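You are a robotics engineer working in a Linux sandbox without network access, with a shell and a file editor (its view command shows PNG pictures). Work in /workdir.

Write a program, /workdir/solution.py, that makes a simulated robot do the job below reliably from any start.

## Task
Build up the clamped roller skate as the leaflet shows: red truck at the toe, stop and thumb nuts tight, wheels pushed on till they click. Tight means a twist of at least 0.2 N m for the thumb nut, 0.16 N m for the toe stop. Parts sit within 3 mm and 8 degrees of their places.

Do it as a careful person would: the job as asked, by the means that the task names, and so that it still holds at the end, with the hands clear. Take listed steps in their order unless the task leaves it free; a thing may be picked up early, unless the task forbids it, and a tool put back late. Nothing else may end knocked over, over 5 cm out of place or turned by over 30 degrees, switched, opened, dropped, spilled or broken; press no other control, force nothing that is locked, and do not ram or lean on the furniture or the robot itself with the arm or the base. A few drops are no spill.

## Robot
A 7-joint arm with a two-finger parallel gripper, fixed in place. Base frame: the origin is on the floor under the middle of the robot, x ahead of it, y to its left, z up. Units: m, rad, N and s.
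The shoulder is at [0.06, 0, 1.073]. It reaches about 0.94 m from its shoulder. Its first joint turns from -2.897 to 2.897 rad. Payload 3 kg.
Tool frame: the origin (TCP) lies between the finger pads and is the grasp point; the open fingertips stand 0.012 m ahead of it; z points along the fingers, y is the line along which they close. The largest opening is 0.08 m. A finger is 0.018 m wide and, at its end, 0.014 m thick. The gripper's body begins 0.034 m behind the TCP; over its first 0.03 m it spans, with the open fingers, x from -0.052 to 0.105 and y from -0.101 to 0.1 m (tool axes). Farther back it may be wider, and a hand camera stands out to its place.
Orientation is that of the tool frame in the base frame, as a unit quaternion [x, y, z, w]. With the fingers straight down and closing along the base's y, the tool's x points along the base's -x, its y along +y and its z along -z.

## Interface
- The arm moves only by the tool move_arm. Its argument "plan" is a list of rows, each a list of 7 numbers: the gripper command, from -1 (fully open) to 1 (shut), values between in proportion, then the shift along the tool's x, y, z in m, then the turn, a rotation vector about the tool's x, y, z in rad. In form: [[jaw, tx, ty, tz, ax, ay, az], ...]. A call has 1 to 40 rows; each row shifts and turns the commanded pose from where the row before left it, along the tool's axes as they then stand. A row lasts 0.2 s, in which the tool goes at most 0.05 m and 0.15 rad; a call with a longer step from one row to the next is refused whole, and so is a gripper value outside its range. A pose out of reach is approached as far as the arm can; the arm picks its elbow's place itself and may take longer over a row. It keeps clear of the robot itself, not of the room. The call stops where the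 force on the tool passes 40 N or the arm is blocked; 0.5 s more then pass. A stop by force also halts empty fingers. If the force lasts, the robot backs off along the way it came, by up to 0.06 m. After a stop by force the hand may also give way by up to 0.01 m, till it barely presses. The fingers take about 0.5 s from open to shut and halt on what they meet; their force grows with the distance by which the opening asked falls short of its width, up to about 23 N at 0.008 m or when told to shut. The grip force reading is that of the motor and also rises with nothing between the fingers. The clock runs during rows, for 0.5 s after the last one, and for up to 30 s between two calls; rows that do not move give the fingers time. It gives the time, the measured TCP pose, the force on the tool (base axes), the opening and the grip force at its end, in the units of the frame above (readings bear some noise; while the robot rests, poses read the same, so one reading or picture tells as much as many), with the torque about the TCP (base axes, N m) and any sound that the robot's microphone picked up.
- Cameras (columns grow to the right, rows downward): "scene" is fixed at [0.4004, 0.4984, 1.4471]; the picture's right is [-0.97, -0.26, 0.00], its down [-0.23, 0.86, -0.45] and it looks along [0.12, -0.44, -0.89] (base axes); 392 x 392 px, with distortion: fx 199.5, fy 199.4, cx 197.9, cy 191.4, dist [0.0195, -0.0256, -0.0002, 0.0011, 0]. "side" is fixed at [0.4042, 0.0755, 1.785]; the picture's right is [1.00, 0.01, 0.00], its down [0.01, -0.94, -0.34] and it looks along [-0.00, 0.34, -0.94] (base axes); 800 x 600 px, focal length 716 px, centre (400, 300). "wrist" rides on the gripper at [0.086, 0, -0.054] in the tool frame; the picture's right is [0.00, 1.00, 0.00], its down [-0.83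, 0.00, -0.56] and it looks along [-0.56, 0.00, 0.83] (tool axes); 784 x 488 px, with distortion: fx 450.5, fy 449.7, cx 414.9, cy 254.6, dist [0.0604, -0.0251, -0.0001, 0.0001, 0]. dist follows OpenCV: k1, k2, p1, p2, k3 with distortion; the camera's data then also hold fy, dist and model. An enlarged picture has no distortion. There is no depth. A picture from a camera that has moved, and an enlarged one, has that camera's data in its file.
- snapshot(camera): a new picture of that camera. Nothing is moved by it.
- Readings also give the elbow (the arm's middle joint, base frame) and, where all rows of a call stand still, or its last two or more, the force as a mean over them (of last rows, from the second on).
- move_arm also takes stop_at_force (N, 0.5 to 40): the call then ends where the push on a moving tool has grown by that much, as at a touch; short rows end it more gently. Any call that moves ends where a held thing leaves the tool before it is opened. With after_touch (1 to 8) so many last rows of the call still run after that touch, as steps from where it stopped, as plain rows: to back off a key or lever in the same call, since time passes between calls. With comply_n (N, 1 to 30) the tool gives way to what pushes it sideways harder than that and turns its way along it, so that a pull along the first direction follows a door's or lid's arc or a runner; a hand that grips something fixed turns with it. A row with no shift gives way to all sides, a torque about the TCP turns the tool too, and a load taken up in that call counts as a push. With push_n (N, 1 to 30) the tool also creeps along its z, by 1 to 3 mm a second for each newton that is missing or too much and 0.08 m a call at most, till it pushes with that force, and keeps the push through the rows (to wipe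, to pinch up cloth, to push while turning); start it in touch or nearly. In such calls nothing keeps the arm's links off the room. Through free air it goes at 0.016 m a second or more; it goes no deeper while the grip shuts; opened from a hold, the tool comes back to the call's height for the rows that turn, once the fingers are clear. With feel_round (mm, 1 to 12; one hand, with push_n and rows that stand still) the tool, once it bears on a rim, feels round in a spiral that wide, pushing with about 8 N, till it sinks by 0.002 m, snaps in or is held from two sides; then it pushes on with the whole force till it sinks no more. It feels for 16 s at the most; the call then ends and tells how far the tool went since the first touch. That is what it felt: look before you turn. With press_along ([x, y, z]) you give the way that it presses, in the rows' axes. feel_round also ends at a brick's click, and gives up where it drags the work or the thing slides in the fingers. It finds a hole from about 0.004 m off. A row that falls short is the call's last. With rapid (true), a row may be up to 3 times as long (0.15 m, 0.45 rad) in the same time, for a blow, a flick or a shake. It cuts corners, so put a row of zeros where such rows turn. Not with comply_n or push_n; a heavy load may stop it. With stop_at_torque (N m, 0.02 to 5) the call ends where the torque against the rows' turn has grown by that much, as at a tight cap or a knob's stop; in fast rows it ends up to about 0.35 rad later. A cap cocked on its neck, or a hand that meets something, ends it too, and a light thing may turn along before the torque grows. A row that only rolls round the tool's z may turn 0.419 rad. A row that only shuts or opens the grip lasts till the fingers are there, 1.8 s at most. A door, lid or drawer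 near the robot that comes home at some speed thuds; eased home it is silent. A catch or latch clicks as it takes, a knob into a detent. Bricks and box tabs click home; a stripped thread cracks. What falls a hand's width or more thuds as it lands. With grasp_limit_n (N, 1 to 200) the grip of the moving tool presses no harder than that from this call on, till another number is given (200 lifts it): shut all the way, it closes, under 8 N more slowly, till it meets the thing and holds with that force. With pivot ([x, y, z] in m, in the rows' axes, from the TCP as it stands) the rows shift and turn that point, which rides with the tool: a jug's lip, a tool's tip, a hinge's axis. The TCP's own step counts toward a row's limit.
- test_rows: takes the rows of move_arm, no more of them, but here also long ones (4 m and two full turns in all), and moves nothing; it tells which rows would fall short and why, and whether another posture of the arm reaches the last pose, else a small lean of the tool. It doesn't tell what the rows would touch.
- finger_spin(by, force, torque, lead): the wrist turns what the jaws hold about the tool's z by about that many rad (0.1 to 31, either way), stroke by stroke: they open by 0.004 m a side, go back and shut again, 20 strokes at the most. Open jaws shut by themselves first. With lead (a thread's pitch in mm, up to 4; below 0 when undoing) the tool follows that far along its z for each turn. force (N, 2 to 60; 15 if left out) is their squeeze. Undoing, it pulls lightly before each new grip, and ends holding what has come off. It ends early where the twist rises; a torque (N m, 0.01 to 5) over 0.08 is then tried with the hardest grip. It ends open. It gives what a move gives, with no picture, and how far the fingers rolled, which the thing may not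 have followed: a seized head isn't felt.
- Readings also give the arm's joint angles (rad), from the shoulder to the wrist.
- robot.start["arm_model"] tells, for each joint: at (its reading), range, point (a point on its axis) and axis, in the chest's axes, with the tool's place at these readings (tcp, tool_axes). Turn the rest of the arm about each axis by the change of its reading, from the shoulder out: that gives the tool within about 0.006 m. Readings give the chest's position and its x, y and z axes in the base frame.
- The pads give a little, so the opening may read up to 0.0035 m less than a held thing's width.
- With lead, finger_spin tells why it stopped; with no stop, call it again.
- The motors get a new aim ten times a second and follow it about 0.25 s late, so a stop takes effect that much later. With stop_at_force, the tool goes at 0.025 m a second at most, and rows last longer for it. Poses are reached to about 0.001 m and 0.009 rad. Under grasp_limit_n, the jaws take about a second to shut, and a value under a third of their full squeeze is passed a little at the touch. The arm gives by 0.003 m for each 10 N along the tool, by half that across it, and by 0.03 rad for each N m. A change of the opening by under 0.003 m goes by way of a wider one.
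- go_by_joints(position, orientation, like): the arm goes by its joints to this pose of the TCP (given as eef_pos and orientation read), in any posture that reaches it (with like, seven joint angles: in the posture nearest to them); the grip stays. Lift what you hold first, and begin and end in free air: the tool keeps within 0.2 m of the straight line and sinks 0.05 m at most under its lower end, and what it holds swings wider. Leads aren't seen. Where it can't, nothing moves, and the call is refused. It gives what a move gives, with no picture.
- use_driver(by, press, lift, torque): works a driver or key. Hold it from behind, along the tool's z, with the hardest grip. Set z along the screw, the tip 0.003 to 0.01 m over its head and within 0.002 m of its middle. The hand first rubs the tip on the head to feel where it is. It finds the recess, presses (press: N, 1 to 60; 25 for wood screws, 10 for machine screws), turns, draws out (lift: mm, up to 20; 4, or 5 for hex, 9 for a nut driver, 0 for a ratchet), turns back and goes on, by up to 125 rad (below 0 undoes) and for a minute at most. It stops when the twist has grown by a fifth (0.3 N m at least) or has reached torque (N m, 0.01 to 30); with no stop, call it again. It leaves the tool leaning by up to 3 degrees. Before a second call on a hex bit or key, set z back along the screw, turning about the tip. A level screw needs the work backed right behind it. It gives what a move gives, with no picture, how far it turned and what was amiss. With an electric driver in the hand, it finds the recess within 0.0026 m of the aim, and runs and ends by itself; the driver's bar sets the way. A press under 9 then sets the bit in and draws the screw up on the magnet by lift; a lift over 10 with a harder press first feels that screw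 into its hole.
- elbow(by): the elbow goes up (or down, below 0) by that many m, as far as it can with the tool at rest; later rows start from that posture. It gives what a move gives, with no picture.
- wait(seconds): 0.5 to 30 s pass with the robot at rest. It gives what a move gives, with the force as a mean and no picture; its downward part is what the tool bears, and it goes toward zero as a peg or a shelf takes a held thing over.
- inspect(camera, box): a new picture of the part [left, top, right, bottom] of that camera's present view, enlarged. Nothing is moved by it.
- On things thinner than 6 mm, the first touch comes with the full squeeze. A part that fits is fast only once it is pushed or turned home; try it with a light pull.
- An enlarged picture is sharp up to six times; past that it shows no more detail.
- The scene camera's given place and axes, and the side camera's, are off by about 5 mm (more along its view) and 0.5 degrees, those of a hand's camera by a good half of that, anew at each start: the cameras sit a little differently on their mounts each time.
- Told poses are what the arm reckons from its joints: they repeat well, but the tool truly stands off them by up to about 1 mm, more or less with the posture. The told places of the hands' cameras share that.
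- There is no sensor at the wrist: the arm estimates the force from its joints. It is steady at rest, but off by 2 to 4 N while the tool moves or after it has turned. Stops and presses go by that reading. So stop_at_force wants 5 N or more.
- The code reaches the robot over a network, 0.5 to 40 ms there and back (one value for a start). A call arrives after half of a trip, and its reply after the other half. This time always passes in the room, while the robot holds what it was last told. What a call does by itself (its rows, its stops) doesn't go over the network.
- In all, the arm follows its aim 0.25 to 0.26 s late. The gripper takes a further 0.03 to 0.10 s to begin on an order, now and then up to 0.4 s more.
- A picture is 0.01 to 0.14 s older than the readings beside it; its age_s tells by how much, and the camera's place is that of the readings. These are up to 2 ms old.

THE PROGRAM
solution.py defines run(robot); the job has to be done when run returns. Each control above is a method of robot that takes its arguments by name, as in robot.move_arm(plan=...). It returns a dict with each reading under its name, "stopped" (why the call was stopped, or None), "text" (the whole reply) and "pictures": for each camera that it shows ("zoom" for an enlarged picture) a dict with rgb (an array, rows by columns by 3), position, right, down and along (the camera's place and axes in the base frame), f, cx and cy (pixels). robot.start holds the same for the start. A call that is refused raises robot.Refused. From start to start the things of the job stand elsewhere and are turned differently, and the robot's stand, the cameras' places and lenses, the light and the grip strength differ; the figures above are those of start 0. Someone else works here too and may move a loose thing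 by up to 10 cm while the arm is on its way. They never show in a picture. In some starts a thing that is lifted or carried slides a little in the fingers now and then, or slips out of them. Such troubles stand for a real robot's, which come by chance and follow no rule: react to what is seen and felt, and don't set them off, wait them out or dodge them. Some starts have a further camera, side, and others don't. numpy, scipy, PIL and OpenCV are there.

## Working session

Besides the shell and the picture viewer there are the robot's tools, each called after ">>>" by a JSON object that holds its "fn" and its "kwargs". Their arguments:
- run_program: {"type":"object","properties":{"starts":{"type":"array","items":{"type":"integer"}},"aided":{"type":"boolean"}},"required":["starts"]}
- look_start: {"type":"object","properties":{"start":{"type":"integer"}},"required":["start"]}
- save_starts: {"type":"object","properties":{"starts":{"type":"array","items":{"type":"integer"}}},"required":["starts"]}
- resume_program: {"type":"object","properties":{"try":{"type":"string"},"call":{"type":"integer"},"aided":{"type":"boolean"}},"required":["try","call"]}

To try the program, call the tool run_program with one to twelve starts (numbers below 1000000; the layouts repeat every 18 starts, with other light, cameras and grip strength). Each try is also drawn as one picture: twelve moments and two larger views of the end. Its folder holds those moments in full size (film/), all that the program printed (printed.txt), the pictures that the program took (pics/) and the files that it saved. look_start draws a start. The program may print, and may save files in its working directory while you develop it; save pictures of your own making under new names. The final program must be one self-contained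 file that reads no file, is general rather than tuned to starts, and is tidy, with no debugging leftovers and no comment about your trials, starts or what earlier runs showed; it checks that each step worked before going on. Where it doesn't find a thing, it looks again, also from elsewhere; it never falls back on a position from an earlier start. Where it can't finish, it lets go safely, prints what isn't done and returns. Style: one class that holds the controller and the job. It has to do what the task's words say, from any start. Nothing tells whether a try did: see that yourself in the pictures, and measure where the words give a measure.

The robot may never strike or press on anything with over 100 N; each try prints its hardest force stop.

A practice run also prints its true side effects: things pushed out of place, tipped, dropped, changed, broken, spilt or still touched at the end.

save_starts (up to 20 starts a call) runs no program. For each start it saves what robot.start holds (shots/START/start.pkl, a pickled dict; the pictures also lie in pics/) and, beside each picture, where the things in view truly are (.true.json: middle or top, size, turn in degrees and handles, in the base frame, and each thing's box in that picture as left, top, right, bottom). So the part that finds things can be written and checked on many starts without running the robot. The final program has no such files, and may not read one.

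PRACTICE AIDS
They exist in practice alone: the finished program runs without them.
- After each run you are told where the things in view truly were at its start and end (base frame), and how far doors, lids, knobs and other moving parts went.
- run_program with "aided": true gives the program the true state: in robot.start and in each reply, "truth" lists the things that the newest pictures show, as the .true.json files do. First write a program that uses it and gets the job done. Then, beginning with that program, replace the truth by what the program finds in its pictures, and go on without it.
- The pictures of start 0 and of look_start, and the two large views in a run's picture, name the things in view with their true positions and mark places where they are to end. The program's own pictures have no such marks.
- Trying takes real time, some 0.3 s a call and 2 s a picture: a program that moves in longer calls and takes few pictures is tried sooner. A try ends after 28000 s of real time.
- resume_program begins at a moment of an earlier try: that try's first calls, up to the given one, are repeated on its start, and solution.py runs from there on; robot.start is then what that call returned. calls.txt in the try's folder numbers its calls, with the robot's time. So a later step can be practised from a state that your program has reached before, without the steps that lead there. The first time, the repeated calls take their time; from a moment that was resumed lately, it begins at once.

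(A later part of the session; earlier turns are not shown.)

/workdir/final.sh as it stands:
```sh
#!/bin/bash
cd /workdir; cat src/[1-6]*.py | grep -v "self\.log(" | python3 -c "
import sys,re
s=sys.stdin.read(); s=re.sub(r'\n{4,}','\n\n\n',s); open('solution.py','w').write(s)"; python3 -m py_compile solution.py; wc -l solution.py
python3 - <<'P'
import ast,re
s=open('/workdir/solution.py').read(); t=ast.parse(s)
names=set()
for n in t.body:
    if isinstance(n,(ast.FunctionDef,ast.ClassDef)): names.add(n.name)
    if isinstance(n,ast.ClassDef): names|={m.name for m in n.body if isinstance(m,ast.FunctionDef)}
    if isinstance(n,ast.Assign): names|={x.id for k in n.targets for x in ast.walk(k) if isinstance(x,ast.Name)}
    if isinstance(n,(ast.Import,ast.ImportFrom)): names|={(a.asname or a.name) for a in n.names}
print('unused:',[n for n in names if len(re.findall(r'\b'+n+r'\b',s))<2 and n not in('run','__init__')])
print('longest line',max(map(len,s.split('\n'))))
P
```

```bash
cd /workdir; for r in 039_start10815 039_start10814; do echo "=== $r"; grep -v "pregrasp\|  gap\|inhand\|locate\|  host\|entered\|spun" runs/$r/log.txt | cut -c1-150; ls -l --time-style=full-iso runs/$r/*.jpg | awk '{print $7}' | sed -n '1p;$p'; done
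```

```text
=== 039_start10815
  survey 17+0 in 15 calls; low: 
  pick yellow cushion at [ 182.  -19. -124.] t1 park0 across c6.3 lean 6/5 [17, -5, 10, 6, 6, 2]
  pick yellow cushion at [ 167.  -65. -124.] t0 park0 across c2.1 lean 1/1 [311, -1, 7, 0, 7, 0]
== 0 toe stop call 80 t=205 cpu=146
  pick toe stop at [  24. -323. -113.] t2 c1.2 lean 27/26 [235, -26, 2, 0, 7, 0]
  010 host SKATE s0.30 c0.00 d[-0.1  0.1 -0. ] r[ 0. -0. -0.]
    #115 finger_spin the twist at the wrist rose to the torque asked fo 
  011 check STOP s0.48 c0.98 d[-0.3 -0.1 -0. ] r[-0.3  0.3 -0.6]
== 1 washer at the toe call 121 t=387 cpu=149
  pick washer at [  12. -141. -110.] t0 c1.0 lean 14/14 [273, 14, 3, 0, 5, 0]
  015 host SKATE s0.52 c0.00 d[-0.5  0.2  0. ] r[ 0.  -0.1 -0.1]
    #147 move_arm row 3: F grew 
  gave 0.5
  016 check WASHER s0.62 c0.96 d[-0.4  0.3  0.3] r[0.1 0.  0.2]
== 2 washer at the heel call 156 t=440 cpu=153
  pick washer at [  47.  160. -109.] t0 c0.6 lean 0/0 [346, 0, 0, 0, 8, 0]
  020 host SKATE s0.57 c0.00 d[-0.1  0.4 -0. ] r[-0.1  0.2 -0.1]
    #179 move_arm row 4: F grew 
  gave 1.4
  021 check WASHER s0.68 c0.96 d[-0.3 -0.2  0.3] r[ 0.1  0.2 -0.1]
== 3 blue cushion at the toe call 188 t=493 cpu=157
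  pick blue cushion at [-156.   91. -124.] t0 c0.5 lean 0/0 [136, 0, 6, 0, 7, 0]
  025 host SKATE s0.58 c0.00 d[-0.4 -0.1  0. ] r[-0.  -0.1 -0.1]
    #214 move_arm row 4: F grew 
  gave 1.2
  026 check BARREL s0.82 c0.92 d[0.4 0.1 0.5] r[ 0.1 -0.3  0.2]
== 4 blue cushion at the heel call 223 t=547 cpu=159
  pick blue cushion at [ -52.  344. -124.] t1 c0.5 lean 1/0 [285, 0, 6, 0, 7, 0]
  030 host SKATE s0.64 c0.00 d[-0.3 -0.3  0.1] r[ 0.1 -0.2 -0.1]
    #241 move_arm row 9: F grew 
  blocked 44.9 46.5
    #243 move_arm row 5: it sank and bears again, or is held from tw 
  felt 0.2 0.9
    #245 move_arm row 4: F grew 
  gave 0.1
  031 check BARREL s0.89 c0.92 d[ 0.8 -0.1  0. ] r[-0.3 -0.2  0.1]
== 5 red truck at the toe call 254 t=601 cpu=162
  pick red truck at [  84. -200.  -99.] t0 c1.1 lean 9/9 [90, -2, 7, 20, -8, 8, 0]
  035 host SKATE s0.58 c0.00 d[-0.2 -0.  -0.1] r[-0.1 -0.1 -0.1]
    #278 move_arm row 4: F grew 
  gave 2.0
  036 check TRUCK s0.47 c0.78 d[ 0.4 -0.4  0.8] r[0.  3.4 0.4]
== 6 silver truck at the heel call 287 t=663 cpu=167
  pick silver truck at [ 183.   71. -117.] t21 c1.6 lean 11/32 [90, 0, 5, -26, 32, 7, 0]
  040 host SKATE s0.58 c0.00 d[0.  0.3 0.2] r[-0.   0.1 -0.1]
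    #313 move_arm row 4: F grew 
  gave 2.3
  041 check TRUCK s0.62 c0.94 d[0.7 0.4 0.9] r[-0.4  2.1 -1.3]
== 7 yellow cushion at the toe call 322 t=731 cpu=173
  pick yellow cushion at [ -21.  171. -116.] t0 c0.9 lean 0/0 [300, 0, 8, 2, 7, 0]
  045 host SKATE s0.55 c0.00 d[-0.2  0.2  0.5] r[-0.2 -0.1  0.2]
    #348 move_arm row 4: F grew 
  gave 0.6
  046 check CONE s0.81 c0.74 d[-0.6  0.   0.9] r[0.4 4.1 0.7]
== 8 yellow cushion at the heel call 357 t=789 cpu=177
  pick yellow cushion at [ -61. -234. -116.] t0 c0.7 lean 0/0 [137, 0, 8, 0, 7, 0]
  050 host SKATE s0.60 c0.00 d[-0.1 -0.2 -0.1] r[ 0.1 -0.1 -0.1]
    #381 move_arm row 4: F grew 
  gave 0.7
  051 check CONE s0.63 c0.79 d[-0.3 -0.6  0.8] r[-0.6  3.7 -0.3]
== 9 washer at the toe call 390 t=849 cpu=180
  pick washer at [   9. -196. -110.] t0 c0.1 lean 0/0 [300, 0, 0, 0, 7, 0]
  055 host SKATE s0.44 c0.00 d[-0.4  0.2  0.7] r[-0.1 -0.3 -0.1]
    #414 move_arm row 4: F grew 
  gave 0.1
  056 check WASHER s0.66 c0.91 d[ 0.4 -0.3  1.5] r[-0.1  3.4 -0.3]
== 10 washer at the heel call 423 t=899 cpu=183
  pick washer at [  44.  215. -110.] t1 c0.1 lean 1/0 [345, 0, 0, 0, 7, 0]
  060 host SKATE s0.59 c0.00 d[0.  0.3 0. ] r[-0.1  0.  -0.1]
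    #446 move_arm row 4: F grew 
  gave 0.7
  061 check WASHER s0.66 c0.95 d[ 0.3 -0.3  1.2] r[-1.   2.5 -0. ]
== 11 thumb nut at the toe call 455 t=950 cpu=187
  pick thumb nut at [   3.  265. -114.] t1 c0.2 lean 0/1 [143, -1, 2, 0, 5, 0]
  065 host SKATE s0.49 c0.00 d[-0.4 -0.1 -0. ] r[-0.  -0.   0.1]
    #493 finger_spin the twist at the wrist rose to the torque asked fo 
  066 check NUT s0.49 c0.90 d[-0.  -0.2  0.7] r[-0.9 -0.2 -0.8]
== 12 thumb nut at the heel call 499 t=1188 cpu=190
  pick thumb nut at [ -63. -340. -122.] t1 c0.9 lean 15/16 [30, 16, 5, 0, 7, 2]
  070 host SKATE s0.40 c0.00 d[-0.3  0.4  0.4] r[-0.1 -0.  -0.2]
    #541 finger_spin the twist at the wrist rose to the torque asked fo 
  071 check NUT s0.46 c0.96 d[0.3 0.  0.7] r[ 0.2 -0.6 -1.1]
== 13 wheel on the red truck call 547 t=1416 cpu=193
  072 truck TRUCK s0.46 c0.00 d[ 0.4 -0.1  0.2] r[-0.3 -0.1 -0.9]
  pick wheel at [-100.  167.  -94.] t90 c0.3 lean 5/0 [225, 90, 0, 0, 7, 0]
  076 host TRUCK s0.63 c0.00 d[-0.3  0.1 -0. ] r[-0.3 -0.  -0.3]
    #573 move_arm row 8: F grew snap
  push 0.3 True
  077 check WHEEL s0.70 c0.83 d[ 0.3 -0.1  0.2] r[0.3 0.3 0.3]
== 14 wheel on the red truck call 581 t=1490 cpu=198
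  078 truck TRUCK s0.52 c0.00 d[ 0.5  0.2 -0. ] r[-0.3  0.1 -1.2]
  pick wheel at [-135. -148.  -94.] t90 c0.4 lean 13/0 [0, 90, 0, 0, 7, 0]
  082 host TRUCK s0.65 c0.00 d[ 0.5 -0.1  0. ] r[ 0.4 -0.  -0.1]
    #609 move_arm  snap
    #610 move_arm row 7: F grew 
  push -0.0 True
  083 check WHEEL s0.82 c0.81 d[0.1 0.2 0.3] r[0.2 0.2 0.3]
== 15 wheel on the silver truck call 618 t=1553 cpu=202
  084 truck TRUCK s0.50 c0.00 d[0.7 0.8 0. ] r[-0.5 -0.7 -2.2]
  pick wheel at [-139. -228.  -94.] t90 c0.3 lean 5/1 [135, -90, 0, 0, 7, 0]
  088 host TRUCK s0.00 c0.00 d[0. 0. 0.] r[0. 0. 0.]
    #646 move_arm row 7: F grew snap
  push 0.4 True
  089 check WHEEL s0.68 c0.86 d[ 0.1 -0.2 -0.1] r[ 0.3 -0.1 -0.9]
== 16 wheel on the silver truck call 654 t=1616 cpu=206
  090 truck TRUCK s0.57 c0.00 d[0.4 0.8 0.5] r[ 0.1  0.4 -2.1]
  pick wheel at [-104.  248.  -94.] t90 c0.3 lean 3/0 [180, -90, 0, 0, 7, 0]
  094 host TRUCK s0.00 c0.00 d[0. 0. 0.] r[0. 0. 0.]
    #682 move_arm  snap
    #683 move_arm row 7: F grew 
  push 0.3 True
  095 check WHEEL s0.82 c0.82 d[ 0.3 -0.1  0.4] r[-0.1  0.1 -0.7]
end call 691 t=1680 cpu=210
01:15:45.010895765
01:44:19.730895765
=== 039_start10814
  survey 17+0 in 15 calls; low: 
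== 0 toe stop call 31 t=46 cpu=46
  pick toe stop at [  39. -324. -112.] t1 c0.0 lean 1/0 [136, 0, 0, 0, 8, 0]
  004 host SKATE s0.53 c0.00 d[-0.   0.9  0.1] r[ 0.1 -0.   0. ]
    #67 finger_spin the twist at the wrist rose to the torque asked fo 
  005 check STOP s0.48 c0.96 d[0.2 0.3 1.1] r[-0.3 -0.3 -0.3]
== 1 washer at the toe call 73 t=246 cpu=50
  pick washer at [  17. -145. -108.] t0 c0.6 lean 3/3 [235, 3, 6, 0, 7, 0]
  009 host SKATE s0.51 c0.00 d[-0.1  0.8  0.4] r[ 0.1 -0.1 -0.1]
    #99 move_arm row 4: F grew 
  gave 1.4
  010 check WASHER s0.45 c0.89 d[-0.2  0.7  0.5] r[-0.2  0.   0.4]
== 2 washer at the heel call 108 t=301 cpu=53
  pick washer at [  41.  191. -109.] t0 c0.6 lean 0/0 [76, 0, 0, 0, 8, 0]
  014 host SKATE s0.66 c0.00 d[-0.1 -0.1  0.6] r[-0.1 -0.1  0. ]
    #132 move_arm row 4: F grew 
  gave 0.8
  015 check WASHER s0.62 c0.93 d[-0.1  0.2  0.8] r[0.9 0.3 0.2]
== 3 blue cushion at the toe call 141 t=360 cpu=57
  pick blue cushion at [ 158.  -37. -123.] t0 c2.0 lean 17/17 [331, -17, 8, -1, 7, 0]
  019 host SKATE s0.69 c0.00 d[ 0.1  0.7 -0.2] r[ 0.  -0.1  0.1]
    #167 move_arm row 4: F grew 
  gave 0.8
  020 check BARREL s0.77 c0.91 d[0.6 0.7 0.9] r[ 0.3 -0.4 -0.2]
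== 4 blue cushion at the heel call 176 t=423 cpu=62
  pick blue cushion at [-182.  -42. -123.] t0 c0.8 lean 3/4 [145, 4, 6, 0, 7, 2]
  024 host SKATE s0.59 c0.00 d[-0.6  0.3  0.3] r[ 0.2 -0.1 -0.1]
    #200 move_arm row 4: F grew 
  gave 0.5
  025 check BARREL s0.80 c0.92 d[1.  0.4 0.9] r[ 0.4 -0.4 -0.1]
== 5 red truck at the toe call 209 t=475 cpu=66
  pick red truck at [  92. -200.  -99.] t1 c0.9 lean 4/5 [90, 0, 6, 20, -5, 7, 0]
  029 host SKATE s0.58 c0.00 d[-0.1  0.3  0.3] r[-0.  -0.1 -0. ]
    #235 move_arm row 4: F grew 
  gave 2.6
  030 check TRUCK s0.48 c0.78 d[ 0.7 -0.2  1.8] r[ 0.2  4.4 -0. ]
== 6 silver truck at the heel call 244 t=541 cpu=73
  pick silver truck at [ 153.  132. -116.] t21 c0.7 lean 12/10 [-90, -2, 5, -18, -10, 7, 0]
  034 host SKATE s0.56 c0.00 d[-0.6 -0.   0.2] r[ 0.1 -0.1  0. ]
    #270 move_arm row 4: F grew 
  gave 1.4
  035 check TRUCK s0.39 c0.86 d[0.9 0.1 1.4] r[-0.6  2.5 -0.1]
== 7 yellow cushion at the toe call 279 t=603 cpu=77
  pick yellow cushion at [-185.   77. -124.] t0 c0.7 lean 0/0 [323, 0, 6, 0, 8, 0]
  039 host SKATE s0.60 c0.00 d[-0.3  0.2 -0.1] r[-0.2 -0.   0.1]
  gave 0.9
  040 check CONE s0.89 c0.77 d[-0.7 -0.2  2.1] r[0.3 3.9 0.3]
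== 8 yellow cushion at the heel call 312 t=658 cpu=79
  pick yellow cushion at [ 167. -322. -123.] t0 c1.8 lean 23/23 [66, 23, 9, 0, 8, 0]
  044 host SKATE s0.49 c0.00 d[0.4 0.3 0.7] r[ 0.1 -0.2  0.1]
    #338 move_arm row 3: F grew 
  gave 0.4
  045 check CONE s0.76 c0.81 d[-0.1 -0.4  1.9] r[0.4 3.8 0. ]
== 9 washer at the toe call 347 t=711 cpu=83
  pick washer at [  17. -200. -109.] t0 c0.2 lean 0/0 [315, 0, 0, 0, 7, 0]
  049 host SKATE s0.59 c0.00 d[-0.2 -0.1  0.5] r[-0. -0. -0.]
    #373 move_arm row 4: F grew 
  gave 0.5
  050 check WASHER s0.62 c0.88 d[ 0.4 -0.5  2.7] r[0.  2.2 0.4]
== 10 washer at the heel call 382 t=772 cpu=85
  pick washer at [  38.  246. -109.] t0 c0.2 lean 0/0 [301, 0, 0, 0, 8, 0]
  054 host SKATE s0.56 c0.00 d[-0.5 -0.3 -0.1] r[ 0. -0. -0.]
    #408 move_arm row 4: F grew 
  gave 1.3
  055 check WASHER s0.74 c0.90 d[ 0.8 -0.1  2.5] r[1.  3.4 0.5]
== 11 thumb nut at the toe call 417 t=820 cpu=88
  pick thumb nut at [ -29.  298. -114.] t0 c0.1 lean 0/0 [92, 0, 4, 0, 8, 0]
  059 host SKATE s0.38 c0.00 d[0.1 0.  0.6] r[-0.2 -0.1  0.1]
    #458 finger_spin the twist at the wrist rose to the torque asked fo 
  060 check NUT s0.43 c0.90 d[0.1 0.2 1.3] r[-0.2  0.1 -0.6]
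== 12 thumb nut at the heel call 464 t=1049 cpu=92
  pick thumb nut at [-128. -359. -123.] t1 c0.3 lean 0/1 [132, -1, 3, 0, 5, 0]
  064 host SKATE s0.44 c0.00 d[0.1 0.4 0.4] r[ 0.  -0.1 -0. ]
    #504 finger_spin the twist at the wrist rose to the torque asked fo 
  065 check NUT s0.47 c0.95 d[0.  0.2 1.2] r[-0.2  0.3 -0.1]
== 13 wheel on the red truck call 510 t=1282 cpu=95
  066 truck TRUCK s0.47 c0.00 d[ 0.3 -0.   0.4] r[-0.7 -0.  -0.8]
  pick wheel at [-106.  200.  -93.] t90 c0.4 lean 1/1 [23, 90, 0, 0, 8, 0]
  070 host TRUCK s0.66 c0.00 d[-0.6  0.5  0. ] r[-0.2 -0.2 -0.3]
    #538 move_arm  snap
    #539 move_arm row 8: F grew 
  push 0.1 True
  071 check WHEEL s0.72 c0.81 d[ 0.3 -1.1  0.1] r[ 0.6  0.6 -0.4]
== 14 wheel on the red truck call 547 t=1359 cpu=99
  072 truck TRUCK s0.45 c0.00 d[0.2 0.1 0.4] r[-0.5  0.5 -0.9]
  pick wheel at [-129. -161.  -93.] t90 c0.3 lean 4/1 [46, 90, 0, 0, 8, 0]
  076 host TRUCK s0.61 c0.00 d[ 0.5 -0.3  0. ] r[0.2 0.  0. ]
    #575 move_arm row 9: F grew snap
  push -0.4 True
  077 check WHEEL s0.71 c0.81 d[-0.1 -0.   0.4] r[-0.  -0.1  0.7]
== 15 wheel on the silver truck call 583 t=1423 cpu=104
  078 truck TRUCK s0.53 c0.00 d[0.5 1.  1. ] r[ 0.1 -0.9 -2. ]
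  pick wheel at [-129. -241.  -93.] t90 c0.3 lean 1/1 [150, -90, 0, 0, 7, 0]
  082 host TRUCK s0.00 c0.00 d[0. 0. 0.] r[0. 0. 0.]
  084 host TRUCK s0.00 c0.00 d[0. 0. 0.] r[0. 0. 0.]
    #616 move_arm row 8: F grew snap
  push -0.8 True
  085 check WHEEL s0.63 c0.81 d[-0.1  0.3  0.2] r[0.1 0.3 1. ]
== 16 wheel on the silver truck call 624 t=1502 cpu=109
  086 truck TRUCK s0.48 c0.00 d[0.6 0.4 1.2] r[-0.2 -0.4 -1.8]
  pick wheel at [-110.  280.  -93.] t91 c0.4 lean 5/0 [165, 90, 0, 0, 7, 0]
  090 host TRUCK s0.56 c0.00 d[ 0.4  0.4 -0.1] r[0.5 0.4 0. ]
    #649 move_arm  snap
    #650 move_arm row 7: F grew 
  push 0.2 True
  091 check WHEEL s0.69 c0.80 d[ 0.7 -0.7 -0.4] r[0.1 0.3 0.1]
end call 658 t=1564 cpu=114
01:15:03.442895765
01:41:20.478895765
```

View /workdir/runs/039_start10815/film.png

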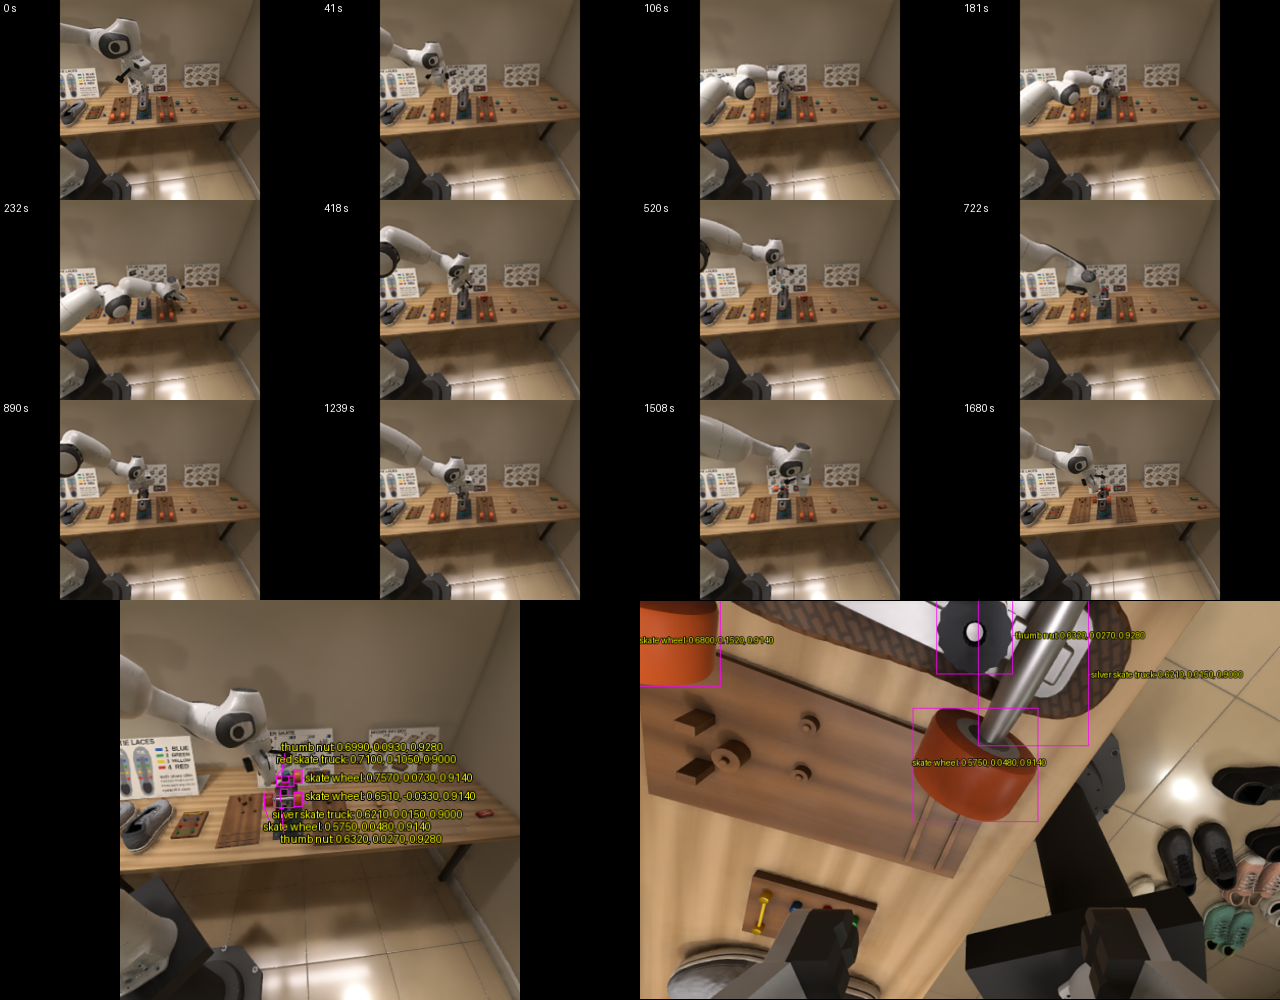

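```bash
cd /workdir && ./final.sh && cp solution.py dev/clean_v3.py && cp -r src dev/src_v3 && diff dev/clean_v2.py solution.py; grep -n "open(\|self\.log\|pickle" solution.py
```

```text
1859 solution.py
unused: []
longest line 137
11c11
< from itertools import product
---
> from itertools import islice, product
742c742,743
<     """The best pose of a part that is at the goal or caught on the way there. A truck may also lie askew."""
---
>     """The best pose of a part that is at the goal or caught on the way there.
>     A wheel may have swung aside with its truck, and a truck may lie askew."""
745a747,749
>     if shape is WHEEL and fit.score < 0.6:
>         fits = [guess(T, 2, 3) for T in (fit.T, *(goal @ pose(aside) for aside in block((-5, 0, 5), (-5, 0, 5), [0])))]
>         return best_fit(shape, fits, views, [4, 3, *reaches], screens, masks)
1443,1444c1447,1448
<         rise = 0 if step.host else 1.5 * MM
<         return bool(step.part) and abs(off[2, 3] - rise) < 3 * MM and length(off[:2, 3]) < 4 * MM and turn < 7 * DEG
---
>         rise, play = (0, 8 * MM) if step.host else (1.5 * MM, 4 * MM)
>         return bool(step.part) and abs(off[2, 3] - rise) < 3 * MM and length(off[:2, 3]) < play and turn < 7 * DEG
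1530c1534
<                 self.follow(pose(Z * 8 * MM) @ put.route[1], step=15 * MM)
---
>                 self.follow(pose(Z * 8 * MM) @ put.route[1], step=15 * MM, stop_at_force=15)
1624,1625c1628,1629
<     def way_out(self, part):
<         """A free way along the bench to a place where the part can easily be gripped, or None."""
---
>     def ways_out(self, part):
>         """Free ways along the bench to places where the part can easily be gripped. They differ from call to call."""
1628c1632,1633
<         for way in sorted(ways, key=lambda way: length(middle + way - self.arm.shoulder) + length(way) / 2):
---
>         ways.sort(key=lambda way: length(middle + way - self.arm.shoulder) + length(way) * self.dice.uniform(0.8, 1))
>         for way in ways:
1632,1633c1637
<                 return way
<         return None
---
>                 yield way
1636c1640,1641
<         """Draws a part that no grip reaches into the open, with the stem of a loose truck hooked into its hole."""
---
>         """Draws a part that no grip reaches into the open, with the stem of a loose truck hooked into its hole.
>         Tells whether there was a way to."""
1638,1646c1643,1658
<         way = self.way_out(part) if trucks and part.kind.width < 30 * MM and abs(part.T[2, 2]) > 0.95 else None
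<         if way is None:
<             return
<         truck = min(trucks, key=lambda truck: length(middle_of(truck) - hole - way))
<         self.loose = [other for other in self.loose if other is not part]
<         room = self.room(truck, [hole, hole + way])
<         hooks = [plan_hook(self.arm, room, truck.kind, end, side, hole, way) for end, side in product((90, -90), (1, -1))]
<         self.loose.append(part)
<         hook, move = self.fetch_hook(truck, sorted((hook for hook in hooks if hook.cost < 6), key=lambda hook: hook.cost))
---
>         if not trucks or part.kind.width > 30 * MM or abs(part.T[2, 2]) < 0.95:
>             return False
>         for way in islice(self.ways_out(part), 3):
>             truck = min(trucks, key=lambda truck: length(middle_of(truck) - hole - way) * self.dice.uniform(0.7, 1))
>             self.loose = [other for other in self.loose if other is not part]
>             room = self.room(truck, [hole, hole + way])
>             self.loose.append(part)
>             hooks = [plan_hook(self.arm, room, truck.kind, end, side, hole, way) for end, side in product((90, -90), (1, -1))]
>             hooks = sorted((hook for hook in hooks if hook.cost < 6), key=lambda hook: hook.cost)
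>             if hooks:
>                 self.drag(part, way, *self.fetch_hook(truck, hooks))
>                 return True
>         return False
> 
>     def drag(self, part, way, hook, move):
>         """Sets the held truck's stem into the part's hole, draws it along the way, and lays the truck down."""
1659c1671
<         for _ in range(4 * bool(hooks)):
---
>         for _ in range(4):
1751a1764
>         stuck = []
1759,1760c1772,1775
<                     if not self.shift(part, self.free_seats(part)):
<                         self.draw_out(part)
---
>                     if not self.shift(part, self.free_seats(part)) and not self.draw_out(part):
>                         stuck.append(part.kind.name)
>         if stuck:
>             raise RuntimeError('out of reach: ' + ', '.join(stuck))
1777c1792
<             self.measure_host(step.host.part)
---
>             self.measure_truck(step.host)
1782c1797
<             part.lead = seat.off * (step.entry + 4 * MM - way) * (math.hypot(x, y) < 5 * MM)
---
>             part.lead = seat.off * (step.entry + 4 * MM - way) * (math.hypot(x, y) < (10 if step.host else 5) * MM)
1789,1792c1804,1809
<     def measure_host(self, part):
<         """Measures how a fitted truck stands now."""
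<         screens = self.screens(part)
<         fit = best_fit(TRUCK, [guess(part.T, 1, 2)], self.study(part, screens), [2.5, 2, 1.5, 1, 1], screens)
---
>     def measure_truck(self, step):
>         """Measures how the truck that the step has fitted stands now."""
>         part, screens = step.part, self.screens(step.part)
>         poses = [self.goal_of(step) @ pose(Z * MM / 2, turn / MM * DEG) for turn in block((-3, 0, 3), [0], (-2.5, 0, 2.5))]
>         views = self.study(part, screens)
>         fit = best_fit(TRUCK, [guess(T, 1, 2) for T in (part.T, *poses)], views, [3, 2.5, 2, 1.5, 1, 1], screens)
```

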